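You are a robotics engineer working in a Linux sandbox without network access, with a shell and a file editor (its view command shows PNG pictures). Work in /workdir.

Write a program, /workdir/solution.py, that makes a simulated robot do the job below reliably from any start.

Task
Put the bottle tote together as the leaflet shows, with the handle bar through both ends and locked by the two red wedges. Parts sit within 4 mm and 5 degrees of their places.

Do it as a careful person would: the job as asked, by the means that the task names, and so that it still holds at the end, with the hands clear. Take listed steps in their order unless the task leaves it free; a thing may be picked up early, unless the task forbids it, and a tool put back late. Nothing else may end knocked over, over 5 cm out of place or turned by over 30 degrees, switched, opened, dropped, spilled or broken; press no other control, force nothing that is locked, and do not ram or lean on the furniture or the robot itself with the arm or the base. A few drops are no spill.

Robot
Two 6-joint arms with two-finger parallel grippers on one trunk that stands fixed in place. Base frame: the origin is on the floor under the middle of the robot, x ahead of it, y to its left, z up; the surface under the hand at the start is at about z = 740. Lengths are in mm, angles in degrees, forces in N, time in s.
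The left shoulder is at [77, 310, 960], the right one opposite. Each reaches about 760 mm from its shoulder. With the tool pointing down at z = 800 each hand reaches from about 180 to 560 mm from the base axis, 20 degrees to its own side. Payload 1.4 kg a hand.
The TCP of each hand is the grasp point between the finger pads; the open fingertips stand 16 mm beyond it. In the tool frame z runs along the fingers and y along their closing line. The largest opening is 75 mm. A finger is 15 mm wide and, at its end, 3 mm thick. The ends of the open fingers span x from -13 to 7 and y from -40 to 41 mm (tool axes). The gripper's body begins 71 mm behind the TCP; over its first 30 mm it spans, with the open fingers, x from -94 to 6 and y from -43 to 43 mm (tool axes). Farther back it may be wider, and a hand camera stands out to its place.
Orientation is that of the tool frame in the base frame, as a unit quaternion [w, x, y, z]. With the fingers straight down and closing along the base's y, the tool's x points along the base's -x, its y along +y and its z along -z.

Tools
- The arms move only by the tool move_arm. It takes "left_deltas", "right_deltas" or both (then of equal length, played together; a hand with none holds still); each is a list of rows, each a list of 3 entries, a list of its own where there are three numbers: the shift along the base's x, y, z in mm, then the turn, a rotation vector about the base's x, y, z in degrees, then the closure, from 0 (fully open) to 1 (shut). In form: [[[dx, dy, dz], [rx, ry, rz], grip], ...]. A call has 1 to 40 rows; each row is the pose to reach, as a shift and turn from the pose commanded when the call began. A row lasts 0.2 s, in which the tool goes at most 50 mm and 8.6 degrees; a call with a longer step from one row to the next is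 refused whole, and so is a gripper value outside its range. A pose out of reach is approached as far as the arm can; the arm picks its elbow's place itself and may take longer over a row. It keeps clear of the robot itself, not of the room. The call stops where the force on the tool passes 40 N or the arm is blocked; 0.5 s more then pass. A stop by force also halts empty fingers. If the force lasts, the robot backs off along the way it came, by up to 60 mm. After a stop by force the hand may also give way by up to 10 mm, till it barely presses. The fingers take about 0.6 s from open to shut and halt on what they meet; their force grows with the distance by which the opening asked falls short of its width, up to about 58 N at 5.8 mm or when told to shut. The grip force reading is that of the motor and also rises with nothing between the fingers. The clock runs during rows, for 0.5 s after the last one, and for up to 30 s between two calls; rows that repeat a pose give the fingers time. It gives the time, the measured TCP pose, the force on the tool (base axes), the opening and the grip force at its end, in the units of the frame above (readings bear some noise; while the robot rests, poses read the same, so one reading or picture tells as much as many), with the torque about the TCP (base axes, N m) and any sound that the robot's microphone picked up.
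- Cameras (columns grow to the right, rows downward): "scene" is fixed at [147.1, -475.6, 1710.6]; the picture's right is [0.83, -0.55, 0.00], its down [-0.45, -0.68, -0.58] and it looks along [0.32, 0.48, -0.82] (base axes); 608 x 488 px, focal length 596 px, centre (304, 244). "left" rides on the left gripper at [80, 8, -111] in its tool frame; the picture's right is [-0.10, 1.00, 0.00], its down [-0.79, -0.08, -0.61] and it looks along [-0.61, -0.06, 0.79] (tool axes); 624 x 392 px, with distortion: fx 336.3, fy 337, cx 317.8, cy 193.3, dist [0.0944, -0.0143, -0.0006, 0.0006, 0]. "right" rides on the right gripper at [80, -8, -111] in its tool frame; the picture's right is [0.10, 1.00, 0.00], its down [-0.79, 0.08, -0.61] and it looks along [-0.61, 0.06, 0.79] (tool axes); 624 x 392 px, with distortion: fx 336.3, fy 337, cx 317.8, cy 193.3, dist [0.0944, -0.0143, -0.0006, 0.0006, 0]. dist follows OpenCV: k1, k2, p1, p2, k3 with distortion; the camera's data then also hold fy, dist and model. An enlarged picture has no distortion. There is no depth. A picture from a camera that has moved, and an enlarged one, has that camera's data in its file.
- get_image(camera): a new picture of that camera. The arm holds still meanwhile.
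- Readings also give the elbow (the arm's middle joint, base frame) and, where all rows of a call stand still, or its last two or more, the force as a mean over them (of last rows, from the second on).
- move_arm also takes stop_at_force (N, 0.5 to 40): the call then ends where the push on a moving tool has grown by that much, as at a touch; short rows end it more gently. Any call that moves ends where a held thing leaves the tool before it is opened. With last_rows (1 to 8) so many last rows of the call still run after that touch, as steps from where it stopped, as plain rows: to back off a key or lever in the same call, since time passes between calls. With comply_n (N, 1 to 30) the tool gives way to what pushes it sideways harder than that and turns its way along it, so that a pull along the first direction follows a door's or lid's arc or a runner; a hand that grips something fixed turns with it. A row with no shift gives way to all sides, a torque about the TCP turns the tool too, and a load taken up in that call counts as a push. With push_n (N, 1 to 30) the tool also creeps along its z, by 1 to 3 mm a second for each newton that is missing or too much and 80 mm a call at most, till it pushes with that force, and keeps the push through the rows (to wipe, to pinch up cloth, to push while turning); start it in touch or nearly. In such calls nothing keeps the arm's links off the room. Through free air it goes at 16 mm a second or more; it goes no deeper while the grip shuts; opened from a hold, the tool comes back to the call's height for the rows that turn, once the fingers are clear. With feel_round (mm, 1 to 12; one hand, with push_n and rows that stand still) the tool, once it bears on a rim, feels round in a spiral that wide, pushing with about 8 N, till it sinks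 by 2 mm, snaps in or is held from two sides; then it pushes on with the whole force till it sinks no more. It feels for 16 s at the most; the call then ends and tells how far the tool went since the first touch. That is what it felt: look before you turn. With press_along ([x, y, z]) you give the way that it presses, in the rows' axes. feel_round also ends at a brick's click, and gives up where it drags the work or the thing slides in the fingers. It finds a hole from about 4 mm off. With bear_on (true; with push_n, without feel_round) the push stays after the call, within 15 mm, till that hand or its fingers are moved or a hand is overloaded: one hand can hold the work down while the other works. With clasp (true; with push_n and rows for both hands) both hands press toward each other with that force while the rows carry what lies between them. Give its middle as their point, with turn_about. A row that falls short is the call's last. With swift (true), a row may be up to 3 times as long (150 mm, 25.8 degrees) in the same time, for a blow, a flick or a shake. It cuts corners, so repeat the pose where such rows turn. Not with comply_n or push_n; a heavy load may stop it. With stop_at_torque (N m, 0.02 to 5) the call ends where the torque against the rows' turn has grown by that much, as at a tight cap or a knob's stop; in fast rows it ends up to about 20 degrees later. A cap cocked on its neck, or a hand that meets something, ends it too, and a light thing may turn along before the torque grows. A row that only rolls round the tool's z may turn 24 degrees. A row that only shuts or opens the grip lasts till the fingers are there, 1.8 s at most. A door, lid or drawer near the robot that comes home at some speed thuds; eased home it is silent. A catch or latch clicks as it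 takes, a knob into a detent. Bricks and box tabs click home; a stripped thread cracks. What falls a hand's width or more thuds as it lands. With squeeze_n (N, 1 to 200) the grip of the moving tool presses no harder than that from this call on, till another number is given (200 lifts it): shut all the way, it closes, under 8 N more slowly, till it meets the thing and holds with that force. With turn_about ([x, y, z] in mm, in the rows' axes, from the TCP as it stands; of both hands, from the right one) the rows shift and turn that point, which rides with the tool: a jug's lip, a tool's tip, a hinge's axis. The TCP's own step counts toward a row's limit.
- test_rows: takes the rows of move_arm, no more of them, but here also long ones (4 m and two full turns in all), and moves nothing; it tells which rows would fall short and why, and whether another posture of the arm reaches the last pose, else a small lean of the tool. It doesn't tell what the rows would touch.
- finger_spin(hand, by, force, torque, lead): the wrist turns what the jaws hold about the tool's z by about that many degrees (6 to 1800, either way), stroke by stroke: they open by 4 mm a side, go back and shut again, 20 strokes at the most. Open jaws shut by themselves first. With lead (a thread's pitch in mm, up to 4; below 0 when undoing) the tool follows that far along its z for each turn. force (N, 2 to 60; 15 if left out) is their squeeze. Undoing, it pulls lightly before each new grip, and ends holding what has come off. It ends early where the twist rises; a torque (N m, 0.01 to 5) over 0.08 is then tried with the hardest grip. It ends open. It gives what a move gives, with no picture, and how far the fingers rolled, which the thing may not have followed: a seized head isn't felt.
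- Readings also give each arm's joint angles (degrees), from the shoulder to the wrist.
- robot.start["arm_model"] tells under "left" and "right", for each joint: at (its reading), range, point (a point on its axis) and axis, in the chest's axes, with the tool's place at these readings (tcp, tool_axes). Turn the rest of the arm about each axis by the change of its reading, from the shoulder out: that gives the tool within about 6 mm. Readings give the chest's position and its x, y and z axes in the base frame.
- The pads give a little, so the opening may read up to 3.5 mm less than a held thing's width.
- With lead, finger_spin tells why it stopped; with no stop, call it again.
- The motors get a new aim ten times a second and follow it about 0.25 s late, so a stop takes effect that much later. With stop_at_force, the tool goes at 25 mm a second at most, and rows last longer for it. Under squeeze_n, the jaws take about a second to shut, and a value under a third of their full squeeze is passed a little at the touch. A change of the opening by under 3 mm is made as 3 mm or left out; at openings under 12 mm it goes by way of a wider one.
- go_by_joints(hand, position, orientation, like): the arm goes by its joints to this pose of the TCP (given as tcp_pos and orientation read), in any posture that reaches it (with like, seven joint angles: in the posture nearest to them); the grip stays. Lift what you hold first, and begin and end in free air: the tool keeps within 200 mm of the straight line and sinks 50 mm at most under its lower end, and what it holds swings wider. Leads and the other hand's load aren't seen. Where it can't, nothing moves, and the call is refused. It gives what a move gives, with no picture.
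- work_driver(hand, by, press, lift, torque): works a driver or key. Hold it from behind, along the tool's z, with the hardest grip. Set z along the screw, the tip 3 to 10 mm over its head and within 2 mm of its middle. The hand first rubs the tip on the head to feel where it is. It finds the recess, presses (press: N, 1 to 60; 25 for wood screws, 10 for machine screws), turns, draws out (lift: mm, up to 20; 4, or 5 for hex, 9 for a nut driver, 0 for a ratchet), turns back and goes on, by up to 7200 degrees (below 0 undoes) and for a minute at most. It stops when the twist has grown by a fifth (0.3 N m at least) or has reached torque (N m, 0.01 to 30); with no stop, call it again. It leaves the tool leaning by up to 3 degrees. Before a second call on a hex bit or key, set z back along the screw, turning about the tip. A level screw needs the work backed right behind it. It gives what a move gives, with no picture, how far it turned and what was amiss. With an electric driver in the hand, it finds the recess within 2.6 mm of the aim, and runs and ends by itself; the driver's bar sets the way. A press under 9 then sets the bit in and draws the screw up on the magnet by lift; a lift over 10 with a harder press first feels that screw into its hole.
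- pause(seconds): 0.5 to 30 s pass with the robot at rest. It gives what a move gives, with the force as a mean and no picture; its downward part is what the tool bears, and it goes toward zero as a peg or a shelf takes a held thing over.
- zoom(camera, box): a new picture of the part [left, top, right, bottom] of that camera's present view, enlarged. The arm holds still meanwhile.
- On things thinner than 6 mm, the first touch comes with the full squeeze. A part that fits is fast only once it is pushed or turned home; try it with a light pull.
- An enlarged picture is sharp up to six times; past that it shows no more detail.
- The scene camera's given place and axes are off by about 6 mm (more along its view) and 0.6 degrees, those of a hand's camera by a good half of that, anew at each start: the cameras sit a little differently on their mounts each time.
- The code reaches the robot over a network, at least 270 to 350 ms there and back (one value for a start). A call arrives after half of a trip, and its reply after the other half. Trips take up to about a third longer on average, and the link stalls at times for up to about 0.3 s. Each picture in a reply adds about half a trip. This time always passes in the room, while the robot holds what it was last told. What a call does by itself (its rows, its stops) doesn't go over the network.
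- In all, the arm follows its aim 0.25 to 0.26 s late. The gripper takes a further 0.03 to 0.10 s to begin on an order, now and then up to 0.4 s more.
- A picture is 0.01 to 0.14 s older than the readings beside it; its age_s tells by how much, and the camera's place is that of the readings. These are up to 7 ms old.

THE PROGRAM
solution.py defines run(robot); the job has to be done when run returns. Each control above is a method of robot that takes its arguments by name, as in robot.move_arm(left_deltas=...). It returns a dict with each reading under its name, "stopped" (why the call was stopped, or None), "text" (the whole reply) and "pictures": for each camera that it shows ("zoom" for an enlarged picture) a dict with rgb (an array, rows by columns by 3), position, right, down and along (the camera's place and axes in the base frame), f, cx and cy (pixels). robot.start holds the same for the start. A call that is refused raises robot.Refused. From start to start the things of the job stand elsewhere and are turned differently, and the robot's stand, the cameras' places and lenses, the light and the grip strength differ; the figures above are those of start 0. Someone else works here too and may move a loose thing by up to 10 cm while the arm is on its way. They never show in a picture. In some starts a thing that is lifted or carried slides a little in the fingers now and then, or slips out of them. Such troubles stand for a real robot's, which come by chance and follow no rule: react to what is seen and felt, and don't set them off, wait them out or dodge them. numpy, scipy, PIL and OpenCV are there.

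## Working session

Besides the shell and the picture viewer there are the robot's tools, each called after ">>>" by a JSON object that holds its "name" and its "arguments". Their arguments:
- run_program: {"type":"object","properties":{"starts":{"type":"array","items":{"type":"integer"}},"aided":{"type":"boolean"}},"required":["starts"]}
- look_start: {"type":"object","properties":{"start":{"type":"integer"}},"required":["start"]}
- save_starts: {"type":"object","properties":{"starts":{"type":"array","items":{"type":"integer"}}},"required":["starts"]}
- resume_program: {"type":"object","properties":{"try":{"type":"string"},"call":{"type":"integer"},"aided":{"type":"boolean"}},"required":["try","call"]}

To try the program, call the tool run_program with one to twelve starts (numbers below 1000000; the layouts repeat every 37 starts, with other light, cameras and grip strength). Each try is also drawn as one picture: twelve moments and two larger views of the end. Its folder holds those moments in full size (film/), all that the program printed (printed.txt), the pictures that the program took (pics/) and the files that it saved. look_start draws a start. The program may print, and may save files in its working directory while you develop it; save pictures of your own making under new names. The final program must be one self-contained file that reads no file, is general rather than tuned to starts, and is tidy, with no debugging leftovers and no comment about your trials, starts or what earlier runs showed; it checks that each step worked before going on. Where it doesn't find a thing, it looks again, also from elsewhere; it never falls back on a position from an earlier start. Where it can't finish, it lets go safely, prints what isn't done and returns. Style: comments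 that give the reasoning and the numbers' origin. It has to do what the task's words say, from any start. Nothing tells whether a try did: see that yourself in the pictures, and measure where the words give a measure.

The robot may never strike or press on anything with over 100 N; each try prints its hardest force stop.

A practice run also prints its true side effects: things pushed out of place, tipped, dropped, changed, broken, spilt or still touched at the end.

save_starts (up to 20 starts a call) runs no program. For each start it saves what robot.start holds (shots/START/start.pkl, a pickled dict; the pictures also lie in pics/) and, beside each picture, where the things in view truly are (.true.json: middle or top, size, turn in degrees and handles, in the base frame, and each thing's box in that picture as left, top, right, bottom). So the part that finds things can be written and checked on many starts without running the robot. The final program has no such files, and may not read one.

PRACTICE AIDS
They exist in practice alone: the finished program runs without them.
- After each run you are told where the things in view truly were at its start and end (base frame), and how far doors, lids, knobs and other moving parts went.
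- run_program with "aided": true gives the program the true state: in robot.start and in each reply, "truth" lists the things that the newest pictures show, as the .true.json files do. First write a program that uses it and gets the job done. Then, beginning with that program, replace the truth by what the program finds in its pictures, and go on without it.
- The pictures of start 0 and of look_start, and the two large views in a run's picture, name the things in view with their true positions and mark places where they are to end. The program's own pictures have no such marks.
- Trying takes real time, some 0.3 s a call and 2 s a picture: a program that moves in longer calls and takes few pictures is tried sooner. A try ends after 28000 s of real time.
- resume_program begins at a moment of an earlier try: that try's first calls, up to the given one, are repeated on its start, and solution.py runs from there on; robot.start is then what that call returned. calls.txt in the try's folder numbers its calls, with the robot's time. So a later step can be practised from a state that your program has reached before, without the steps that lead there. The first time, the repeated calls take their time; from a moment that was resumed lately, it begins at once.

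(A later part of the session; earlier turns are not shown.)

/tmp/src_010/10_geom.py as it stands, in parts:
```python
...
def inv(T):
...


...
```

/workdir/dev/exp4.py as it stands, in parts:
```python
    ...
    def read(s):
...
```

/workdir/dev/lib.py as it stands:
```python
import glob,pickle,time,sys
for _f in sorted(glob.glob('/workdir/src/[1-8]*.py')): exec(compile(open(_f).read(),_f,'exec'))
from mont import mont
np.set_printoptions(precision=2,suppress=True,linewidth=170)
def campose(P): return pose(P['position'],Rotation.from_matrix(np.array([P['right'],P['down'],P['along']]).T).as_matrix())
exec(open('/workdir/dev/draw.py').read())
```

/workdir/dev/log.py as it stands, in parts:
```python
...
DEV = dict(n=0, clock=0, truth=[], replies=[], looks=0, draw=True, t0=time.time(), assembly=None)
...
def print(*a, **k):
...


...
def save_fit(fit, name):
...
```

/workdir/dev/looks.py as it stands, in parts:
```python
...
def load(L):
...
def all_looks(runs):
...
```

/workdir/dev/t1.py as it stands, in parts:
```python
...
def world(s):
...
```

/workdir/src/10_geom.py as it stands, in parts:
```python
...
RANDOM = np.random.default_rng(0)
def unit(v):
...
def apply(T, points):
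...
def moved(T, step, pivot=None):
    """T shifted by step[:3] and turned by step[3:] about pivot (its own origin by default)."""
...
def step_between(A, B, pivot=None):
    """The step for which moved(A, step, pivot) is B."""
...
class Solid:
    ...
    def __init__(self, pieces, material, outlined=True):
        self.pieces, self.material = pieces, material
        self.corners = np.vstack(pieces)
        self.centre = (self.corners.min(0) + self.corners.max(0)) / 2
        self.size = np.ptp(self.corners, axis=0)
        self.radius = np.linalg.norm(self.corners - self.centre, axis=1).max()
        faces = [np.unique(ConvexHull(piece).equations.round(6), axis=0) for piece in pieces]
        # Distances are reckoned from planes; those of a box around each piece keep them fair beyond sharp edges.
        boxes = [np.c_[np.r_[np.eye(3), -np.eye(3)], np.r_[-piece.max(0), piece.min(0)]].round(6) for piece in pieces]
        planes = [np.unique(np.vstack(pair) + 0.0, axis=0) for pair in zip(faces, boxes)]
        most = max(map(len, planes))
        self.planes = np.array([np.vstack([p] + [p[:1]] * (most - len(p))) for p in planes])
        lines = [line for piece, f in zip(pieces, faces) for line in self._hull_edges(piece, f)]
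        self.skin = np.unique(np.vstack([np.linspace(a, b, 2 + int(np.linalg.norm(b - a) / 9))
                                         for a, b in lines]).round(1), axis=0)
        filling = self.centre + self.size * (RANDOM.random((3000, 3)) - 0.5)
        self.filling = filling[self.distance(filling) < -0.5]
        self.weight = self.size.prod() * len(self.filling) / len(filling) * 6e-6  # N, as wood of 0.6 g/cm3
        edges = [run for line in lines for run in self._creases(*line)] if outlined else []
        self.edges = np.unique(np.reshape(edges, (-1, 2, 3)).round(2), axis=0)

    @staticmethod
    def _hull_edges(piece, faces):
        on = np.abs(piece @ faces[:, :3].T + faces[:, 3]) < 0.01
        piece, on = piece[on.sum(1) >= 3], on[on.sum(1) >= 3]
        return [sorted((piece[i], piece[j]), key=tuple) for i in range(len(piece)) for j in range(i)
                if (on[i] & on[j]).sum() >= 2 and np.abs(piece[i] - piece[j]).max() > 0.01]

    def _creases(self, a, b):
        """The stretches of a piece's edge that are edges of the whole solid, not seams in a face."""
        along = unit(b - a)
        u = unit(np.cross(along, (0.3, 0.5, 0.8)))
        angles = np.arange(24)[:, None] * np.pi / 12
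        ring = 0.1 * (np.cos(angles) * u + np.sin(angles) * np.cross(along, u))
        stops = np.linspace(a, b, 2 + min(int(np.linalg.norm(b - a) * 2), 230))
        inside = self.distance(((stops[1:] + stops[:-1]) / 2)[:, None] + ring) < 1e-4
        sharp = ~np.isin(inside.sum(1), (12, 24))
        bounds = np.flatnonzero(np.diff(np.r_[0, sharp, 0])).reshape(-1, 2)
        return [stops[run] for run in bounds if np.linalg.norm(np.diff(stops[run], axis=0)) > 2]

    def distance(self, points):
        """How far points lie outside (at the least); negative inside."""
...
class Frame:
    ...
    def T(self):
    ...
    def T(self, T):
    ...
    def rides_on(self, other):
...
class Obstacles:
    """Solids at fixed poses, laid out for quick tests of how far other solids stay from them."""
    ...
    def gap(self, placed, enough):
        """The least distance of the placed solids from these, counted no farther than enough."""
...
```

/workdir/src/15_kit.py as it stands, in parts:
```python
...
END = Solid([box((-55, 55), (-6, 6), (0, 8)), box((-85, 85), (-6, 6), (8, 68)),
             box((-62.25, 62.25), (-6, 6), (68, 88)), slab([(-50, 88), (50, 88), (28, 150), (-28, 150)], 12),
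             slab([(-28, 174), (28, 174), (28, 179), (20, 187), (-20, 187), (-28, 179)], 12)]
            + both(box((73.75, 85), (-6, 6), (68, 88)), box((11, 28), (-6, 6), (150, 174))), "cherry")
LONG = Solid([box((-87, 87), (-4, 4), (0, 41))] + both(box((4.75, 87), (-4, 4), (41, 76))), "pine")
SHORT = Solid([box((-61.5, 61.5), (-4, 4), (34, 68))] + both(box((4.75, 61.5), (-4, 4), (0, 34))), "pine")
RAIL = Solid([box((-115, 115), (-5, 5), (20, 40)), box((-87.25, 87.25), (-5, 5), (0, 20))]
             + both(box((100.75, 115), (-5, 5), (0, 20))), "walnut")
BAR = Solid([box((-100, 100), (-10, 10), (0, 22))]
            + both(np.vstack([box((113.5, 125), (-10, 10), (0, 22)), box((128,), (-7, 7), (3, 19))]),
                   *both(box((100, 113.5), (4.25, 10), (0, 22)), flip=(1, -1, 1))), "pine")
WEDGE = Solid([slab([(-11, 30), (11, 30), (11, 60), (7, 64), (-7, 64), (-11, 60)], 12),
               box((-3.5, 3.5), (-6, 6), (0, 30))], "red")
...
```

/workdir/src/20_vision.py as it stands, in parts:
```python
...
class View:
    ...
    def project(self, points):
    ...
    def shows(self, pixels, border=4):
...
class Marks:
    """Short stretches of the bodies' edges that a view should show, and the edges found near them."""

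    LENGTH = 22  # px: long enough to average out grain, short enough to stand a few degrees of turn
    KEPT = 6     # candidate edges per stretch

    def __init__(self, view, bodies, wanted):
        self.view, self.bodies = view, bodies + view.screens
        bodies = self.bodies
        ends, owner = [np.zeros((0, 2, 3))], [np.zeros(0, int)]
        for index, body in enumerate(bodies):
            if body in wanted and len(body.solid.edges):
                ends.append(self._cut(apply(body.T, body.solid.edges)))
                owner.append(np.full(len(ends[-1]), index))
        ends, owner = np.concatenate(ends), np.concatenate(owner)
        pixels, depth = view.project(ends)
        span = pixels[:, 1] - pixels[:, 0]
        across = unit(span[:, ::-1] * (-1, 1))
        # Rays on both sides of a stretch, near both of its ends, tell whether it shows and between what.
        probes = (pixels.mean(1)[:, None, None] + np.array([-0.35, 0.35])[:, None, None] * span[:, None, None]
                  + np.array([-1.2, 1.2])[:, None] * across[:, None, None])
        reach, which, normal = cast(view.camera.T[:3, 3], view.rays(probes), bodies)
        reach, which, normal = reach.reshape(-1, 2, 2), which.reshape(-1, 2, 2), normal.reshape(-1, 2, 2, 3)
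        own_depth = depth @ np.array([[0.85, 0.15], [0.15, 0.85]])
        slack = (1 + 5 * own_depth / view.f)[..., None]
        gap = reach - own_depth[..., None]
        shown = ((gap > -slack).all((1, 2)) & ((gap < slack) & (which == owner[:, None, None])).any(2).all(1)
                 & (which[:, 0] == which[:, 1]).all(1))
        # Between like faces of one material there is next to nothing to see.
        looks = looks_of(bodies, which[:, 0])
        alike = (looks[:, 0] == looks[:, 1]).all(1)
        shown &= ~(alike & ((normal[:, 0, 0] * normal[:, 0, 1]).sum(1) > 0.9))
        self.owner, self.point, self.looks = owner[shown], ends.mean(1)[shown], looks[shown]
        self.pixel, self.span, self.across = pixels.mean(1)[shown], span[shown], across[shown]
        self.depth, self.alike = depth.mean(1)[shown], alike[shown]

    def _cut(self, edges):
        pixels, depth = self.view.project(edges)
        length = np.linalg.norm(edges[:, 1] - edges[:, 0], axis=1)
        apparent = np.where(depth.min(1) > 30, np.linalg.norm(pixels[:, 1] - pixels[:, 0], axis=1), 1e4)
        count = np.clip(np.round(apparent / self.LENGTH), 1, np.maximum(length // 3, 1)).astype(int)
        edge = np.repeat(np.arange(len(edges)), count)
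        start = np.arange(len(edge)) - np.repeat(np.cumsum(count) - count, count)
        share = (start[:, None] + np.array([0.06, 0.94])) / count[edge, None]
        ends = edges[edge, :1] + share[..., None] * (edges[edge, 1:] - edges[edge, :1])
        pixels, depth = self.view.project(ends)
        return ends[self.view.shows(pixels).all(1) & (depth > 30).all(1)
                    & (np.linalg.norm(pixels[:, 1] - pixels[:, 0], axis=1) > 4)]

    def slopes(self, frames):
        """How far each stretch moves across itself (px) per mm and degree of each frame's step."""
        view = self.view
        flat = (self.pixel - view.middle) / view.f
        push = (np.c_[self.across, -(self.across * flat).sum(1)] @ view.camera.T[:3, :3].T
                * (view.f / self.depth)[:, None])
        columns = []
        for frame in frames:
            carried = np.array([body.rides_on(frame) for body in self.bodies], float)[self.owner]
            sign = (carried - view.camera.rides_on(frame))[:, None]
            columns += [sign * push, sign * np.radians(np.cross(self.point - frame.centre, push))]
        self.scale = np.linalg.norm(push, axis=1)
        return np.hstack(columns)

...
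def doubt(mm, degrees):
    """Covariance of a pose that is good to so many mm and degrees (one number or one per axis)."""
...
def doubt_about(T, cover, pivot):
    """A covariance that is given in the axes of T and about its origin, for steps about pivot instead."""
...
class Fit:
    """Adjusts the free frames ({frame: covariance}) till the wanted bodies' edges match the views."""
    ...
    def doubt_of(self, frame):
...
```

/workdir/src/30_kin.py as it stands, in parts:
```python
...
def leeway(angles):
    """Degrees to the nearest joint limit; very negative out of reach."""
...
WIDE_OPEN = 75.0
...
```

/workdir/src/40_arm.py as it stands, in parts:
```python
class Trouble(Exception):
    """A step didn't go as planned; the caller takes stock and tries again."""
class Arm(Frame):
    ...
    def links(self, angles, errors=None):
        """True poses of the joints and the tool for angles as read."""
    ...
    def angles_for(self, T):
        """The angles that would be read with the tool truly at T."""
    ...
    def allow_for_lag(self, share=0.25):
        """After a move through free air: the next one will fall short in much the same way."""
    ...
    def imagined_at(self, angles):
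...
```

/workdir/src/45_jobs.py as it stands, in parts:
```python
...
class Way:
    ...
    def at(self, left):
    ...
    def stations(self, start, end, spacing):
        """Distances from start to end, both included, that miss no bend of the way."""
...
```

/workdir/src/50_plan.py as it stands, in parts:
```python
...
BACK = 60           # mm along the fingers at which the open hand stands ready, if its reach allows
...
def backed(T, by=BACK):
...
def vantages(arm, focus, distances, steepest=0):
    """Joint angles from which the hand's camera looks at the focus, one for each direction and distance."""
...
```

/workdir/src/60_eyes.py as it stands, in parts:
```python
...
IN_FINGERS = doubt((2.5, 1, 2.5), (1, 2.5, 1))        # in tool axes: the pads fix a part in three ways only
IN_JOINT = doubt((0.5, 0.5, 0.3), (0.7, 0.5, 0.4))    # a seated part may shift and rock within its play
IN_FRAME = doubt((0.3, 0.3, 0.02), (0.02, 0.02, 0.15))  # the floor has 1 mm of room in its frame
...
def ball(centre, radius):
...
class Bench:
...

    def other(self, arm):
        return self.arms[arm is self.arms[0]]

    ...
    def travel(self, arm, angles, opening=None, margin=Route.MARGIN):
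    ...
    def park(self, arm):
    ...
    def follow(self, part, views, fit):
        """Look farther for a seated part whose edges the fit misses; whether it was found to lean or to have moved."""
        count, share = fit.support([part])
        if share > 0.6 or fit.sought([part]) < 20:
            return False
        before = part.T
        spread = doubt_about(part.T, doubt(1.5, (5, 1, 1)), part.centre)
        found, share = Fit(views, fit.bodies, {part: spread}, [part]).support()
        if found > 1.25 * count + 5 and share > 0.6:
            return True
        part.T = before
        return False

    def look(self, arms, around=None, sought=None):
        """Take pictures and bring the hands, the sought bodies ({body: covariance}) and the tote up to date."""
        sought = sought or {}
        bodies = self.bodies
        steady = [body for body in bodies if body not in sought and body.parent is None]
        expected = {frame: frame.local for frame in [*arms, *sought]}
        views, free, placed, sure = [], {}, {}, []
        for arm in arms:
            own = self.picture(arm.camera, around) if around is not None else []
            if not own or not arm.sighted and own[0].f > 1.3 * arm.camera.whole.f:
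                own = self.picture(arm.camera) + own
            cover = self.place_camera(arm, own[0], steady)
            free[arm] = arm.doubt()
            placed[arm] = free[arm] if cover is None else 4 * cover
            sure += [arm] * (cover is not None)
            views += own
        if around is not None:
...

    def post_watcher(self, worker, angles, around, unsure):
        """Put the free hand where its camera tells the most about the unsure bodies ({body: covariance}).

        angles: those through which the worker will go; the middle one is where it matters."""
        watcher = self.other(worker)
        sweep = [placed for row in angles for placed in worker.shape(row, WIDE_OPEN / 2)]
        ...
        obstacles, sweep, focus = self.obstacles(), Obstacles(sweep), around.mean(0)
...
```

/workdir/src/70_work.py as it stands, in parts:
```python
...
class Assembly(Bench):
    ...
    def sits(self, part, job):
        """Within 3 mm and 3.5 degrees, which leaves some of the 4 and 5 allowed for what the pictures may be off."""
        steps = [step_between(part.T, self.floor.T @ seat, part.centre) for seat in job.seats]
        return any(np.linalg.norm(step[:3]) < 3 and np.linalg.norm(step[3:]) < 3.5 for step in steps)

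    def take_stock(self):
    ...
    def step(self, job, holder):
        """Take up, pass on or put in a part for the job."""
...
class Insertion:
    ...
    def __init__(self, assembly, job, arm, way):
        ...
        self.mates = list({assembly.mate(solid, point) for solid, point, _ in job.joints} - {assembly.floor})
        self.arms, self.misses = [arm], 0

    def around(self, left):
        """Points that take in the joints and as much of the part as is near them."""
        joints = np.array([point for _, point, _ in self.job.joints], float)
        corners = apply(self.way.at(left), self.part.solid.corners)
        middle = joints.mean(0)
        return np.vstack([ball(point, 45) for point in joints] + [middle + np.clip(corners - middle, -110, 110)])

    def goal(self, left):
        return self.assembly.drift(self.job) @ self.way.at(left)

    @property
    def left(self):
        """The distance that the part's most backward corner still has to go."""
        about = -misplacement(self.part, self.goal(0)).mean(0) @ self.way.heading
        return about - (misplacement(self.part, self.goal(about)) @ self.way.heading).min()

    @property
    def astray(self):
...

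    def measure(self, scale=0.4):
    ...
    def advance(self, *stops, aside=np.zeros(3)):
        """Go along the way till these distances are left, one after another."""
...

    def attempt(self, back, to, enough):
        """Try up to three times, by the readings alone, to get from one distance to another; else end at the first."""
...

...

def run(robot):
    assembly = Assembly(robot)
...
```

```bash
cd /workdir && cat > dev/t23.py <<'EOF'
import pickle,numpy as np,sys
from collections import defaultdict
np.set_printoptions(precision=2,suppress=True,linewidth=170)
data=sum((pickle.load(open(f,'rb')) for f in ('/tmp/e1.pkl','/tmp/e2.pkl')),[])
def feats(r,mode):
    f={}
    s=r['solid']; a,b=r['n1']@r['m'],r['n2']@r['m']; va,vb=r['n1']@r['eye'],r['n2']@r['eye']
    sc=r['scale']; ang=r['ang']
    g='all' if 'pool' in mode else s
    if 60<ang<170:
        bis=(r['n1']+r['n2']); c=np.linalg.norm(bis)/2; bis/=2*c   # centre of the rounding lies r/c inside
        if va*vb<0:
            sg=np.sign(bis@r['m']); f[g,'sil']=-sg*(abs(bis@r['m'])/c-1)*sc
        else:
            f[g,'crease']=-(bis@r['m'])*(1/c-1)*sc
    br=r['sides'].mean(1); con=(br[1]-br[0])/(br[1]+br[0]+10)
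    f['px','dark']=-con
    f['mm','dark']=-con*sc
    key=(r['cam']=='scene',r['zoom'])
    if 'faces' in mode and ang>0:
        N=np.array([r['n1'],r['n2']]); G=N@N.T
        if abs(np.linalg.det(G))>.05:
            w=np.linalg.solve(G,N@r['m'])
            for n,k in zip(N,w):
                n2=np.abs(n); sym=[0,1] if s not in('BOARD','HOLDERS') else []
                nn=n.copy(); pp=r['p'].copy()
                for ax in sym:
                    if pp[ax]<0: pp[ax]*=-1; nn[ax]*=-1
                if s=='HOLDERS': kk=(s,'top' if nn[2]>.9 else 'bottom' if nn[2]<-.9 else 'side',)
                else: kk=(s,tuple((nn.round(1)+0.).tolist()),round(float(nn@pp)*2)/2 if np.abs(nn).max()>.99 else 0)
                f[kk]=f.get(kk,0)+k*sc
    return f
def solve(mode):
    F=[[feats(r,mode) for r in d['rows']] for d in data]
    cnt=defaultdict(int)
    for ff in F:
        for f in ff:
            for k in f: cnt[k]+=1
    keys=sorted((k for k in cnt if cnt[k]>40),key=str); ix={k:i for i,k in enumerate(keys)}
    H=np.eye(len(keys))*30; g=np.zeros(len(keys)); blocks=[]
    for d,ff in zip(data,F):
        A=np.zeros((len(ff),len(keys)))
        for i,f in enumerate(ff):
            for k,v in f.items():
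                if k in ix: A[i,ix[k]]=v
        res=np.array([r['res'] for r in d['rows']]); sc=np.array([r['scale'] for r in d['rows']])
        w=np.sqrt([r['t'] for r in d['rows']])/np.hypot(.5,.2*sc)
        A*=w[:,None]; res=res*w; J=d['J']*w[:,None]
        K=np.linalg.solve(J.T@J+np.linalg.inv(d['spread']),J.T)
        A=A-J@(K@A); res=res-J@(K@res); H+=A.T@A; g+=A.T@res; blocks.append((A,res))
    x=np.linalg.solve(H,g)
    print(mode,'rms before',np.sqrt(np.mean(np.concatenate([r for A,r in blocks])**2)).round(3),'after',np.sqrt(np.mean(np.concatenate([r-A@x for A,r in blocks])**2)).round(3))
    last=None
    for k,v in zip(keys,x):
        if k[0]!=last: print('\n ',k[0],end=': '); last=k[0]
        print(''.join(map(str,k[1:])).replace('0.0','0').replace('1.0','1').replace(' ',''),f'{v:+.2f}({cnt[k]})',end='  ')
    print()
for mode in sys.argv[1:]: solve(mode)
EOF
python3 dev/t23.py pool each pool+faces
```

```text
pool rms before 0.506 after 0.413

  all: crease +0.53(40677)  sil +0.60(65577)  
  mm: dark -0.06(107708)  
  px: dark +0.17(107708)  
each rms before 0.506 after 0.406

  BAR: crease +0.14(4106)  sil +0.67(7177)  
  BOARD: crease +0.19(372)  sil +0.49(7501)  
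  END: crease +0.55(14019)  sil +0.55(16806)  
  FLOOR: crease -0.07(3523)  sil +0.31(4642)  
  HOLDERS: crease +0.15(5442)  sil +0.61(10897)  
  LONG: crease +0.59(3509)  sil +0.47(4824)  
  RAIL: crease +0.80(6545)  sil +0.74(9522)  
  SHORT: crease +0.66(2690)  sil +0.63(3445)  
  WEDGE: crease +0.38(471)  sil +0.70(763)  
  mm: dark -0.06(107708)  
  px: dark +0.15(107708)  
pool+faces rms before 0.506 after 0.376

  BAR: (-1,0,0)-113.5 +0.21(310)  (0,-1,0)-4.5 +0.19(416)  (0,0,-1)-0.5 +0.02(66)  (0,0,-1)0 -0.14(2216)  (0,0,-1)0.5 -0.03(41)  (0,0,1)21.5 -0.06(274)  (0,0,1)22.0 -0.10(7481)  (0,0,1)22.5 +0.07(287)  (0,1,0)10 -0.04(9298)  (0,1,0)9.5 +0.06(358)  (0.7,0,-0.7)0 +0.14(111)  (0.7,0,0.7)0 -0.04(472)  (0.7,0.7,0)0 -0.17(774)  (1,0,0)100 +0.10(119)  (1,0,0)128.0 -0.18(293)  
  BOARD: (-1,0,0)105.0 -0.07(1842)  (0,-1,0)420 +0.12(221)  (0,0,-1)14.5 +0.64(286)  (0,0,1)-0.5 -0.11(7086)  (0,0,1)-2.0 -0.24(494)  (0,1,0)420 -0.08(273)  (1,0,0)195.0 +0.03(5530)  
  END: (-1,0,0)-10 +0.30(160)  (-1,0,0)-11 +0.19(1371)  (-1,0,0)-73.5 +0.09(322)  (-1,0,0)-74.0 -0.04(1295)  (0,0,-1)-174.0 +0.20(780)  (0,0,-1)-8.0 -0.20(1076)  (0,0,-1)-8.5 -0.05(55)  (0,0,-1)0 +0.09(383)  (0,0,1)150 +0.04(1003)  (0,0,1)186.5 +0.15(68)  (0,0,1)187.0 +0.15(3814)  (0,0,1)67.5 -0.08(131)  (0,0,1)68.0 -0.07(578)  (0,0,1)87.5 +0.01(1194)  (0,0,1)88.0 -0.02(3532)  (0,0,1)88.5 -0.02(599)  (0,1,0)4.5 -0.09(234)  (0,1,0)5.0 -0.05(3371)  (0,1,0)5.5 -0.08(10772)  (0,1,0)6.0 -0.08(10725)  (0,1,0)6.5 -0.03(1010)  (0,1,0)7.0 +0.01(546)  (0.7,0,0.7)0 +0.14(3266)  (0.9,0,0.3)0 +0.01(6258)  (1,0,0)27.0 -0.11(292)  (1,0,0)27.5 -0.11(633)  (1,0,0)28.0 -0.11(3685)  (1,0,0)55.0 -0.04(69)  (1,0,0)61.5 +0.13(69)  (1,0,0)62.0 +0.13(1460)  (1,0,0)62.5 +0.18(229)  (1,0,0)84.5 +0.05(834)  (1,0,0)85.0 -0.03(3250)  
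  FLOOR: (-1,0,0)-4.5 +0.38(401)  (-1,0,0)-5.0 +0.22(1323)  (-1,0,0)-56.0 +0.08(67)  (0,-1,0)-100.5 +0.06(65)  (0,-1,0)-101 +0.08(751)  (0,0,-1)-0.5 -0.17(593)  (0,0,1)10 +0.54(424)  (0,0,1)10.5 -0.09(68)  (0,0,1)17.5 -0.23(5126)  (0,0,1)18.0 -0.03(1271)  (0,0,1)18.5 -0.03(781)  (0,0,1)9.5 +0.14(76)  (0,1,0)114.5 -0.17(337)  (0,1,0)115.0 +0.13(1491)  (0,1,0)87.0 +0.18(1090)  (0,1,0)87.5 +0.17(154)  (1,0,0)84.5 +0.11(355)  (1,0,0)85.0 +0.09(3098)  
  HOLDERS: bottom -0.16(2960)  side -0.01(16339)  top -0.05(11852)  
  LONG: (-1,0,0)-4.5 +0.02(179)  (-1,0,0)-5.0 +0.04(544)  (0,0,-1)0 -0.03(109)  (0,0,1)41 -0.07(70)  (0,0,1)75.5 +0.11(428)  (0,0,1)76.0 -0.04(6017)  (0,0,1)76.5 -0.00(207)  (0,1,0)3.5 -0.00(6664)  (0,1,0)4.0 -0.00(992)  (1,0,0)86.5 -0.03(297)  (1,0,0)87.0 -0.04(1121)  
  RAIL: (-1,0,0)-101 +0.11(76)  (0,0,-1)-0.5 -0.14(91)  (0,0,-1)-20 -0.07(68)  (0,0,-1)0 -0.15(2122)  (0,0,1)39.5 -0.02(569)  (0,0,1)40 +0.04(11765)  (0,0,1)40.5 +0.00(132)  (0,1,0)4.5 -0.08(1656)  (0,1,0)5.0 -0.07(13732)  (0,1,0)5.5 -0.01(103)  (1,0,0)114.5 +0.08(70)  (1,0,0)115.0 +0.03(1314)  (1,0,0)87.0 +0.15(240)  (1,0,0)87.5 -0.00(92)  
  SHORT: (-1,0,0)-4.5 +0.01(99)  (-1,0,0)-5.0 +0.05(232)  (0,0,-1)0 -0.17(595)  (0,0,1)67.5 +0.09(117)  (0,0,1)68.0 +0.04(4002)  (0,1,0)3.5 -0.05(3908)  (0,1,0)4.0 -0.03(1792)  (0,1,0)4.5 -0.06(53)  (1,0,0)61 +0.04(188)  (1,0,0)61.5 -0.02(1177)  
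  WEDGE: (0,0,-1)-30 +0.07(147)  (0,0,1)64.0 -0.09(199)  (0,1,0)5.5 -0.11(181)  (0,1,0)6.0 -0.06(839)  (0.7,0,0.7)0 -0.04(250)  (1,0,0)11 -0.08(611)  (1,0,0)3.5 -0.08(160)  
  all: crease +0.48(40677)  sil +0.50(65577)  
  mm: dark -0.08(107708)  
  px: dark +0.17(107708)  
```

```bash
cd /workdir && cp -r src /tmp/src_016 && python3 - <<'EOF'
import re
p='src/10_geom.py'; s=open(p).read()
s=s.replace('''                                         for a, b in lines]).round(1), axis=0)''','''                                         for a, b, _ in lines]).round(1), axis=0)''')
s=s.replace('''        self.edges = np.unique(np.reshape(edges, (-1, 2, 3)).round(2), axis=0)
''','''        edges = np.unique(np.reshape(edges, (-1, 3, 3)).round(2), axis=0)
        self.edges, self.mitres = edges[:, :2], edges[:, 2]
''')
s=s.replace('''    def _hull_edges(piece, faces):
        on = np.abs(piece @ faces[:, :3].T + faces[:, 3]) < 0.01
        piece, on = piece[on.sum(1) >= 3], on[on.sum(1) >= 3]
        return [sorted((piece[i], piece[j]), key=tuple) for i in range(len(piece)) for j in range(i)
                if (on[i] & on[j]).sum() >= 2 and np.abs(piece[i] - piece[j]).max() > 0.01]

    def _creases(self, a, b):
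''','''    def _hull_edges(piece, faces):
        """Each edge's two ends and its mitre: how the edge would shift if both of its faces moved out by 1."""
        on = np.abs(piece @ faces[:, :3].T + faces[:, 3]) < 0.01
        piece, on = piece[on.sum(1) >= 3], on[on.sum(1) >= 3]
        return [[*sorted((piece[i], piece[j]), key=tuple), np.linalg.pinv(faces[on[i] & on[j], :3], 1e-3).sum(1)]
                for i in range(len(piece)) for j in range(i)
                if (on[i] & on[j]).sum() >= 2 and np.abs(piece[i] - piece[j]).max() > 0.01]

    def _creases(self, a, b, mitre):
''')
s=s.replace('''        inside = self.distance(((stops[1:] + stops[:-1]) / 2)[:, None] + ring) < 1e-4
        sharp = ~np.isin(inside.sum(1), (12, 24))
        bounds = np.flatnonzero(np.diff(np.r_[0, sharp, 0])).reshape(-1, 2)
        return [stops[run] for run in bounds if np.linalg.norm(np.diff(stops[run], axis=0)) > 2]
''','''        inside = (self.distance(((stops[1:] + stops[:-1]) / 2)[:, None] + ring) < 1e-4).sum(1)
        bounds = np.flatnonzero(np.diff(np.r_[0, ~np.isin(inside, (12, 24)), 0])).reshape(-1, 2)
        return [[*stops[run], mitre * (inside[run.sum() // 2] < 12)]  # a hollow edge has no mitre
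                for run in bounds if np.linalg.norm(np.diff(stops[run], axis=0)) > 2]
''')
open(p,'w').write(s)
p='src/20_vision.py'; s=open(p).read()
s=s.replace('''    KEPT = 6     # candidate edges per stretch
''','''    KEPT = 6     # candidate edges per stretch
    EASING = 0.58  # mm: the radius to which the parts' edges are rounded, as measured in enlarged pictures
''')
s=s.replace('''        ends, owner = [np.zeros((0, 2, 3))], [np.zeros(0, int)]
        for index, body in enumerate(bodies):
            if body in wanted and len(body.solid.edges):
                ends.append(self._cut(apply(body.T, body.solid.edges)))
                owner.append(np.full(len(ends[-1]), index))
        ends, owner = np.concatenate(ends), np.concatenate(owner)
        pixels, depth = view.project(ends)
''','''        chosen = [body.solid.edges[:None if body in wanted else 0] for body in bodies]
        ends, edge = self._cut(np.concatenate([apply(body.T, edges) for body, edges in zip(bodies, chosen)]))
        owner = np.repeat(np.arange(len(bodies)), list(map(len, chosen)))[edge]
        mitre = np.concatenate([body.solid.mitres[:len(edges)] @ body.T[:3, :3].T for body, edges in zip(bodies, chosen)])[edge]
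        pixels, depth = view.project(ends)
''')
s=s.replace('''        self.depth, self.alike = depth.mean(1)[shown], alike[shown]
''','''        self.depth, self.alike = depth.mean(1)[shown], alike[shown]
        # push: px across the stretch per mm of its shift in the world.
        flat = (self.pixel - view.middle) / view.f
        self.push = np.c_[self.across, -(self.across * flat).sum(1)] @ view.camera.T[:3, :3].T * (view.f / self.depth)[:, None]
        self.scale = np.linalg.norm(self.push, axis=1)
        # A rounded edge shows where the line of sight grazes it or, between two visible faces, at its middle.
        mitre = mitre[shown]
        out = (mitre * unit(self.push)).sum(1)
        seen = np.where(np.abs(out) > 1, np.sign(out), (unit(mitre) * unit(self.push)).sum(1))
        self.pixel += self.across * (self.EASING * (seen - out) * self.scale)[:, None]
''')
s=s.replace('''        return ends[self.view.shows(pixels).all(1) & (depth > 30).all(1)
                    & (np.linalg.norm(pixels[:, 1] - pixels[:, 0], axis=1) > 4)]
''','''        kept = self.view.shows(pixels).all(1) & (depth > 30).all(1) & (np.linalg.norm(pixels[:, 1] - pixels[:, 0], axis=1) > 4)
        return ends[kept], edge[kept]
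''')
s=s.replace('''        view = self.view
        flat = (self.pixel - view.middle) / view.f
        push = (np.c_[self.across, -(self.across * flat).sum(1)] @ view.camera.T[:3, :3].T
                * (view.f / self.depth)[:, None])
        columns = []
''','''        columns = []
''')
s=s.replace('''            sign = (carried - view.camera.rides_on(frame))[:, None]
            columns += [sign * push, sign * np.radians(np.cross(self.point - frame.centre, push))]
        self.scale = np.linalg.norm(push, axis=1)
''','''            sign = (carried - self.view.camera.rides_on(frame))[:, None]
            columns += [sign * self.push, sign * np.radians(np.cross(self.point - frame.centre, self.push))]
''')
open(p,'w').write(s)
EOF
cat > dev/t24.py <<'EOF'
"""Refits the harvested looks and compares the sought part with the truth."""
from looks import *
TRUE_NAMES = {END: "tote end", LONG: "long divider", SHORT: "short divider", RAIL: "side rail", BAR: "handle bar", WEDGE: "tusk wedge"}
out=[]
for r,L in all_looks(sys.argv[2:]):
    if r.endswith('3') and L['k']>110: break
    if not L['sought'] or len(L['cams'])<2 or not L['truth']: continue
    cams,views,bodies=load(L)
    part=next(b for b in bodies if b.name==L['sought'][0])
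    things=L['truth']['things'] if isinstance(L['truth'],dict) else L['truth']
    o=inv(L['trunk'])[:3,3]; o=np.r_[min((475,525),key=lambda v:abs(v-o[0])),np.round(o[1]/50)*50,755]
    c=[t for t in things if t['name']==TRUE_NAMES[part.solid]]
    if not c: continue
    t=min(c,key=lambda t:np.linalg.norm(np.array(t['centre'])-o-part.centre)); true=np.array(t['centre'])-o
    if np.linalg.norm(true-part.centre)>12: continue
    row=[part.centre-true]
    for b in bodies:
        b.start=b.T
    for c in cams.values(): c.start=c.T
    for easing in (0,.58):
        Marks.EASING=easing
        free={c:(doubt(3,.5) if n!='scene' else doubt(2,.2)) for n,c in cams.items()}
        for b in bodies:
            if b.name in L['sought']: free[b]=doubt(4,3)
            elif b.name in L['seated']: free[b]=doubt(1.5,1)
            elif b.name=='floor': free[b]=doubt((.5,.5,.01),(.01,.01,.2))
        for fr in free: fr.T=fr.start
        f=Fit(views,bodies,free,search=False); f=Fit(views,bodies,free,search=False)
        row.append(part.centre-true)
    tilt_=np.degrees(np.arccos(abs(part.T[2,2])))
    out.append((r,L['k'],TRUE_NAMES[part.solid],np.array(row),tilt_-t['tilt'],np.sqrt(np.diag(f.doubt_of(part)))))
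pickle.dump(out,open(sys.argv[1],'wb'))
EOF
cat > dev/t25.py <<'EOF'
import pickle,numpy as np
np.set_printoptions(precision=2,suppress=True,linewidth=170)
o=sum((pickle.load(open(f,'rb')) for f in ('/tmp/f1.pkl','/tmp/f2.pkl')),[])
for n in sorted({x[2] for x in o}):
    E=np.array([x[3] for x in o if x[2]==n])
    print(f'{n:14}',len(E),*(f'| {E[:,k].mean(0)} sd {E[:,k].std(0)}' for k in range(3)))
for r in sorted({x[0] for x in o}):
    for n in ('tote end','handle bar','side rail'):
        E=np.array([x[3] for x in o if x[2]==n and x[0]==r])
        if len(E): print(r,f'{n:14}',len(E),*(f'| {E[:,k].mean(0)}' for k in range(3)))
EOF
export OMP_NUM_THREADS=1 OPENBLAS_NUM_THREADS=1; time (python3 dev/t24.py /tmp/f1.pkl 016_start0 016_start3 & python3 dev/t24.py /tmp/f2.pkl 016_start2 016_start5; wait); python3 dev/t25.py
```

```text
handle bar     87 | [ 0.61 -0.44 -1.28] sd [0.51 1.49 0.78] | [ 0.68 -0.48 -1.44] sd [0.53 1.5  0.91] | [ 0.3  -0.49 -0.98] sd [0.41 1.17 0.8 ]
long divider   21 | [-0.21  0.27  0.06] sd [1.22 0.42 1.12] | [-0.17  0.4  -0.21] sd [1.41 0.86 1.31] | [-0.39  0.58 -0.34] sd [1.31 0.76 1.36]
short divider  25 | [0.15 0.31 0.28] sd [0.36 0.51 0.48] | [0.04 0.43 0.28] sd [0.47 0.67 0.67] | [-0.01  0.17  0.14] sd [0.36 0.57 0.57]
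side rail      48 | [ 0.54 -0.22 -0.06] sd [0.7  0.6  0.92] | [ 0.5  -0.09 -0.2 ] sd [0.85 1.05 1.45] | [ 0.14 -0.09  0.03] sd [0.72 0.81 0.86]
tote end       58 | [-0.01  0.28  0.22] sd [0.49 0.54 0.69] | [0.09 0.42 0.17] sd [0.55 0.62 0.98] | [-0.02  0.16  0.04] sd [0.41 0.48 0.64]
tusk wedge     36 | [0.72 0.49 0.05] sd [0.53 0.75 1.01] | [ 0.91  1.05 -0.23] sd [0.93 1.08 1.04] | [ 0.61  0.69 -0.3 ] sd [0.82 1.01 1.02]
016_start0 tote end       17 | [0.08 0.43 0.3 ] | [0.06 0.66 0.31] | [0.01 0.37 0.06]
016_start0 handle bar     30 | [ 0.36 -1.66 -1.34] | [ 0.51 -1.66 -1.84] | [ 0.14 -1.42 -1.23]
016_start0 side rail      15 | [ 1.07 -0.37  0.54] | [ 1.13 -0.22  0.57] | [ 0.6  -0.19  0.49]
016_start2 tote end       13 | [-0.09  0.24 -0.28] | [ 0.06  0.41 -0.46] | [-0.05  0.08 -0.29]
016_start2 handle bar     45 | [ 0.86  0.31 -1.58] | [ 0.84  0.1  -1.56] | [ 0.44  0.01 -1.15]
016_start2 side rail      17 | [ 0.29 -0.06 -0.94] | [ 0.2   0.17 -1.15] | [-0.08  0.13 -0.52]
016_start3 tote end       12 | [-0.39  0.12  0.91] | [-0.29 -0.01  0.89] | [-0.27  0.07  0.4 ]
016_start5 tote end       16 | [0.23 0.27 0.03] | [ 0.43  0.5  -0.02] | [0.15 0.05 0.01]
016_start5 handle bar     12 | [ 0.3  -0.22  0.03] | [0.48 0.33 0.04] | [ 0.14 -0.04  0.25]
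016_start5 side rail      16 | [ 0.31 -0.25  0.3 ] | [ 0.23 -0.24  0.07] | [-0.05 -0.22  0.18]
real	2m12.038s
user	3m23.107s
sys	0m4.511s
```

```bash
cd /workdir && cat > dev/t26.py <<'EOF'
from looks import *
run_,k=sys.argv[1],int(sys.argv[2])
L=next(L for r,L in all_looks([run_]) if L['k']==k)
cams,views,bodies=load(L)
part=next(b for b in bodies if b.name==L['sought'][0])
free={c:(doubt(3,.5) if n!='scene' else doubt(2,.2)) for n,c in cams.items()}
for b in bodies:
    if b.name in L['sought']: free[b]=doubt(4,3)
    elif b.name in L['seated']: free[b]=doubt(1.5,1)
    elif b.name=='floor': free[b]=doubt((.5,.5,.01),(.01,.01,.2))
for i in range(3): f=Fit(views,bodies,free,search=False)
things=L['truth']['things'] if isinstance(L['truth'],dict) else L['truth']
o=inv(L['trunk'])[:3,3]; o=np.r_[min((475,525),key=lambda v:abs(v-o[0])),np.round(o[1]/50)*50,755]
for b in free:
    if isinstance(b,Body): print(b.name,b.centre,np.degrees(b.T[:2,2]),np.sqrt(np.diag(f.doubt_of(b))))
for t in things:
    if np.linalg.norm((np.array(t['centre'])-o)[:2])<260: print(t['name'],np.array(t['centre'])-o,t['yaw'],t['tilt'],t.get('size'))
g={}; exec(open('dev/log.py').read().split('def overlay')[1].split('def truth_of')[0].join(['def overlay','']),globals()); DEV=dict(draw=True); save_fit(f,'/tmp/o.jpg')
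EOF
python3 dev/t26.py 016_start2 362
```

```text
floor [ 0.17 -0.22  8.97] [0.02 0.02] [0.44 0.33 0.01 0.01 0.01 0.18]
far end [  1.19  97.06 102.41] [0.02 1.24] [0.57 0.62 0.88 0.17 0.16 0.21]
near end [ -0.84 -91.15 103.89] [-0.22  2.15] [0.37 0.43 0.63 0.21 0.19 0.24]
long divider [ 0.4   1.22 47.41] [0.14 0.21] [0.72 0.63 1.1  0.5  0.69 0.27]
short divider [ 0.95  0.7  51.71] [0.66 0.32] [1.5  0.69 1.   0.93 0.91 0.41]
rail 1 [-68.46   1.62  78.22] [-0.14  0.25] [0.35 0.54 0.68 0.49 0.48 0.18]
rail 2 [68.69  1.05 76.99] [ 0.23 -0.92] [0.42 0.56 0.88 0.73 0.63 0.31]
bar [  0.25   4.11 171.07] [0.09 0.5 ] [0.41 0.51 0.6  0.34 0.42 0.22]
tote end [ -1. -91. 104.] 0.0 2 [170.0, 12.0, 187.0]
tote end [  1.  96. 104.] 0.0 1 [170.0, 12.0, 187.0]
long divider [ 0.  2. 48.] -90.0 0 [174.0, 8.0, 76.0]
short divider [ 1.  1. 52.] 1.0 0 [123.0, 8.0, 68.0]
side rail [-68.   2.  78.] -90.0 0 [230.0, 10.0, 40.0]
side rail [68.  2. 78.] -90.0 0 [230.0, 10.0, 40.0]
handle bar [  0.   5. 172.] -91.0 1 [256.0, 20.0, 22.0]
tote floor [0. 0. 9.] -90.0 0 [230.0, 170.0, 18.0]
tote board [45.  0.  9.] -90.0 0 [840.0, 300.0, 48.0]
```

View /tmp/o.jpg

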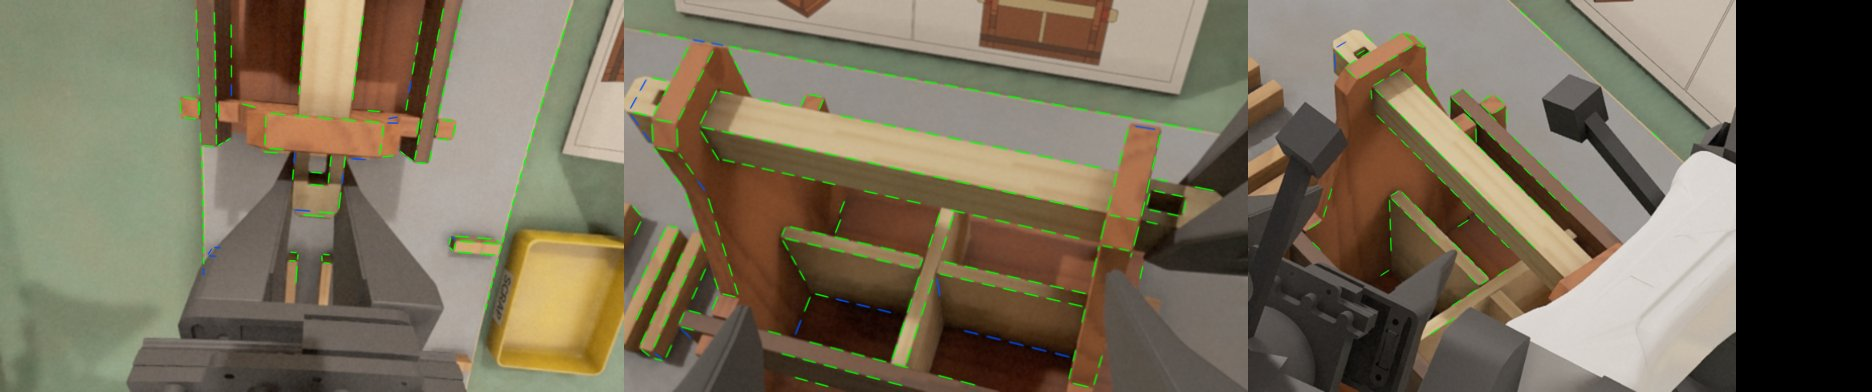

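```bash
cd /workdir && python3 - <<'EOF'
p='src/60_eyes.py'; s=open(p).read()
s=s.replace('''IN_JOINT = doubt((0.5, 0.5, 0.3), (0.7, 0.5, 0.4))''','''IN_JOINT = doubt((0.5, 0.5, 0.2), (0.7, 0.5, 0.4))''')
s=s.replace('''        spread = doubt_about(part.T, doubt(1.5, (5, 1, 1)), part.centre)''','''        spread = doubt_about(part.T, doubt((1.5, 1.5, 0.8), (5, 0.7, 1)), part.centre)''')
s=s.replace('''        sought = sought or {}
        bodies = self.bodies
''','''        sought = sought or {}
        for job in self.jobs:
            if job.part in self.seated:
                # Gravity settles a part on its seat; without this pull the errors of many looks would add up.
                job.part.T = moved(job.part.T, self.to_seat(job.part, job) * (0.2, 0.2, 0.6, 0.2, 0.2, 0.2), job.part.centre)
        bodies = self.bodies
''')
s=s.replace('''    def other(self, arm):
''','''    def to_seat(self, part, job):
        """The step that would put the part exactly in its place."""
        return min((step_between(part.T, self.floor.T @ seat, part.centre) for seat in job.seats), key=np.linalg.norm)

    def other(self, arm):
''')
i=s.index('    def post_watcher')
s=s[:i]+'''    def post_watcher(self, worker, sweep, angles, focus, mates):
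        """Put the free hand where its camera adds the most to what the others see of the worker's load and its mates.

        sweep: the joint angles through which the worker will go; angles: those at which it matters."""
        watcher, part = self.other(worker), worker.load
        sweep = Obstacles([placed for row in sweep for placed in worker.shape(row, WIDE_OPEN / 2)
                           + [(part.solid, worker.links(row)[-1] @ part.local)]])
        frames = [watcher.camera, worker.camera, part, *mates]
        weights = np.r_[np.zeros(12), np.tile(np.diag(doubt(1, 1.3)), 1 + len(mates))]  # a degree is 1.3 mm at a joint

        def news(camera):
            """About every 25 mm of a clear edge is a measurement to 0.2 mm, or to half a pixel of the enlargement."""
            view = copy.copy(camera.whole)
            view.screens = self.robot_bodies
            marks = Marks(view, self.bodies, self.bodies)
            slopes = marks.slopes(frames) / marks.scale[:, None]
            worth = (np.linalg.norm(marks.span, axis=1) / marks.scale / 25 * np.where(marks.alike, 0.25, 1)
                     * (np.linalg.norm(marks.point - focus, axis=1) < 170) / (0.2 ** 2 + (0.22 / marks.scale) ** 2))
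            return slopes.T * worth @ slopes

        obstacles, choices = self.obstacles(), []
        with worker.imagined_at(angles):
            known = inv(block_diag(doubt(2, 0.4), doubt(2, 0.4), doubt(2, 2), *[IN_JOINT] * len(mates))) + news(worker.camera)
            for row in vantages(watcher, focus, (230, 300, 400)):
                shape = watcher.shape(row, WIDE_OPEN)
                if len(choices) < 70 and sweep.gap(shape, 35) >= 35 and obstacles.gap(shape, 30) >= 30:
                    with watcher.imagined_at(row):
                        left = np.diag(inv(known + news(watcher.camera) + news(self.scene))) @ weights
                    choices.append((left, len(choices), row))
        for _, _, row in sorted(choices)[:3]:
            try:
                self.travel(watcher, row, WIDE_OPEN, margin=28)
                return [watcher]
            except Trouble:
                continue
        self.park(watcher)
        return []


'''
open(p,'w').write(s)

p='src/70_work.py'; s=open(p).read()
s=s.replace('''        steps = [step_between(part.T, self.floor.T @ seat, part.centre) for seat in job.seats]
        return any(np.linalg.norm(step[:3]) < 3 and np.linalg.norm(step[3:]) < 3.5 for step in steps)
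''','''        step = self.to_seat(part, job)
        return np.linalg.norm(step[:3]) < 3 and np.linalg.norm(step[3:]) < 3.5
''')
i=s.index('    def around(self, left):'); j=s.index('    def goal(self, left):')
s=s[:i]+'''    def around(self, left):
        """Points that take in the joints that the part is in or about to enter, and as much of it as is near them."""
        joints = np.array([point for _, point, _ in self.job.joints], float)
        gaps = self.part.solid.distance(apply(inv(self.way.at(left)), joints))
        joints = joints[gaps < gaps.min() + 80]
        corners, middle = apply(self.way.at(left), self.part.solid.corners), joints.mean(0)
        return np.vstack([ball(point, 45) for point in joints] + [middle + np.clip(corners - middle, -110, 110)])

'''+s[j:]
i=s.index('    def attempt(self, back'); j=s.index('def run(robot):')
s=s[:i]+'''    def scatter(self):
        """After a few misses the pictures are suspect, and the aim is scattered more and more."""
        return np.cross(self.way.heading, RANDOM.normal(size=3)) * min(0.12 * self.misses, 1.2)

    def post_watcher(self, gate):
        way, arm = self.way, self.arm

        def angles(left, by=0):
            return arm.angles_for(backed(way.at(left) @ inv(self.part.local), by))

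        sweep = [angles(left) for left in way.stations(way.start, way.stop, 40)] + [angles(way.stop, BACK)]
        if leeway(angles(gate + 3)) > -5:
            self.arms = [arm] + self.assembly.post_watcher(arm, [row for row in sweep if leeway(row) > -5], angles(gate + 3),
                                                           self.around(gate).mean(0), self.mates)
        self.watched = gate

    def try_gate(self, gate):
        """Try up to three times, by the readings alone, to get 6 mm past a gate; else end 3 mm before it."""
        for _ in range(3):
            if self.astray > 1.5 or self.left < gate + 1.5:
                self.advance(gate + 3)
            self.advance(gate + 2, gate - 6, aside=self.scatter())
            if self.left < gate - 2.5:
                self.misses = 0
                return
            self.misses += 1
        self.advance(gate + 3)

    def push_home(self):
        """Push a little beyond the stop; whether the part is there.  The more pushes it has withstood, the
        more of what seems to be left is put down to the pictures."""
        stop = self.way.stop
        if self.misses and self.left > stop + 3:
            self.advance(self.left + 3)
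        self.advance(stop - min(3 + self.misses, 7), aside=self.scatter())
        self.measure()
        self.misses += 1
        return self.left < stop + min(1 + 0.75 * self.misses, 3.25)

    def centre(self):
        """Bring the bar a step nearer to lying evenly in upright ends; whether it does.

        The least friction takes the ends' tops along by some 7 mm.  So the bar is first centred in the leaning
        ends and then drawn back together with them."""
        if abs(self.left) > 1:
            self.beyond = np.clip(self.beyond + self.left, -8, 8) if self.misses else 0
            self.advance(-self.beyond)
            self.misses += 1
        else:
            self.advance(self.lean)
            self.beyond, self.misses = 0, 0
        self.measure()
        return abs(self.left) < 1 and abs(self.lean) < 1.5

    def run(self):
        way = self.way
        self.post_watcher(way.gates[-1] if self.left < way.gates[-1] + 100 else way.gates[0])
        self.measure(1.5)
        for _ in range(30):
            left = self.left
            gate = next((gate for gate in way.gates if gate < left + 2.5), None)
            if gate is None:
                if self.push_home() if way.bottoms else self.centre():
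                    return
                continue
            if abs(gate - self.watched) > 100:
                self.post_watcher(gate)
            if left > gate + 10:
                self.advance(max(gate + 5, left - 50))
                self.arm.allow_for_lag()
            else:
                self.try_gate(gate)
            self.measure()
        raise Trouble(f"the {self.job.name} doesn't go in")


'''+s[j:]
s=s.replace('''        self.arms, self.misses = [arm], 0
''','''        self.arms, self.watched = [arm], None  # those whose cameras look on, and the gate that they are set for
        self.misses, self.beyond = 0, 0
''')
s=s.replace('''    @property
    def astray(self):''','''    @property
    def lean(self):
        """How far the mates have been pushed along the way."""
        return (self.goal(0) - self.assembly.floor.T @ self.way.at(0))[:3, 3] @ self.way.heading

    @property
    def astray(self):''')
open(p,'w').write(s)
EOF
cat dev/fake.py dev/t9.py
```

```text
from lib import *
class Fake:
    def __init__(self,s=0):
        self.start=pickle.load(open(f'/workdir/shots/{s}/start.pkl','rb')); self.st=dict(self.start); self.n=0; self.rows=0
        self.T={}
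        for side in SHOULDERS:
            w,x,y,z=self.st[side+'_orientation']; self.T[side]=pose(self.st[side+'_tcp_pos'],Rotation.from_quat([x,y,z,w]).as_matrix())
        self.width={}
    def move_arm(self,**kw):
        self.n+=1
        for side in SHOULDERS:
            rows=kw.get(side+'_deltas')
            if rows:
                assert len(rows)<=40; self.rows+=len(rows)
                T=self.T[side]=moved(self.T[side],np.r_[rows[-1][0],rows[-1][1]]); x,y,z,w=Rotation.from_matrix(T[:3,:3]).as_quat()
                self.st.update({side+'_tcp_pos':T[:3,3],side+'_orientation':[w,x,y,z],side+'_opening':max(75*(1-rows[-1][2]),self.width.get(side,0))})
        return dict(self.st,stopped=None,text='')
class Blind(Assembly):
    def look(self,*a,**k): return None
    def shown(self,*a): return True
    def sits(self,part,job):
        part.T=min(job.seats,key=lambda T:np.abs(misplacement(part,T)).max()); return True
    def close_in(self,grip,*a):
        self.robot.width[grip.arm.side]=grip.width; super().close_in(grip,*a)
    def post_watcher(self,*a):
        if not self.watch: return []
        t=time.time(); r=super().post_watcher(*a); print('     watcher',r and r[0].camera.T[:3,3].round(),round(time.time()-t,1)); return r
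    def plan(self,job,parts,holder=None):
        t=time.time(); p=super().plan(job,parts,holder)
        g=p[0] if len(p)==1 else p[1]; a=g.action
        print('  ',job.name,'take' if not holder else 'put ' if len(p)==1 else 'pass',g.arm.side,a and a.part.name,'cost %.1f act %.1f'%(g.cost,a.cost if a else 0),'at',g.grasp[:3,3].round(),'z',g.grasp[:3,2].round(2),'x',g.grasp[:3,0].round(1),'open',round(g.opening),'t %.1f'%(time.time()-t),flush=True)
        return p
def sim(x0,y0,rails={},err=0,watch=False):
    r=Fake(); a=Blind(r); a.watch=watch; a.stand_at(pose((-x0,-y0,-755)))
    for arm in a.arms:
        arm.errors[:9]=err*RANDOM.normal(size=9)*Arm.SPREAD[:9]*[.5,.5,.5,1,1,1,.6,.2,.5]; arm.refresh()
    for p in a.parts:
        if p.name in rails: p.T=rails[p.name]@pose(-RAIL.centre)
    t=time.time(); print(x0,y0)
    for job in a.jobs:
        try: a.do(job)
        except Trouble as e:
            print('TROUBLE',e)
            for arm in a.arms:
                if arm.load: part=arm.load; arm.let_go()
            job.part=[p for p in a.parts if p.solid is job.solid and p not in a.seated][0]; job.part.T=job.seats[0]
    print('calls',r.n,'rows',r.rows,'time',round(time.time()-t))
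if __name__=='__main__':
    sim(int(sys.argv[1]),int(sys.argv[2]),watch=len(sys.argv)>3)
from fake import *
orig=Route.corners
def corners(self):
    r=orig(self)
    if not len(r):
        print('ROUTE FAIL ends',self.ends.round().tolist(),'gaps',self.end_gaps,'margin',self.margin,'opening',self.opening)
    return r
Route.corners=corners
if __name__=='__main__':
  for a in sys.argv[1:]:
    x,y=map(int,a.split(','))
    sim(x,y,watch=False)
```

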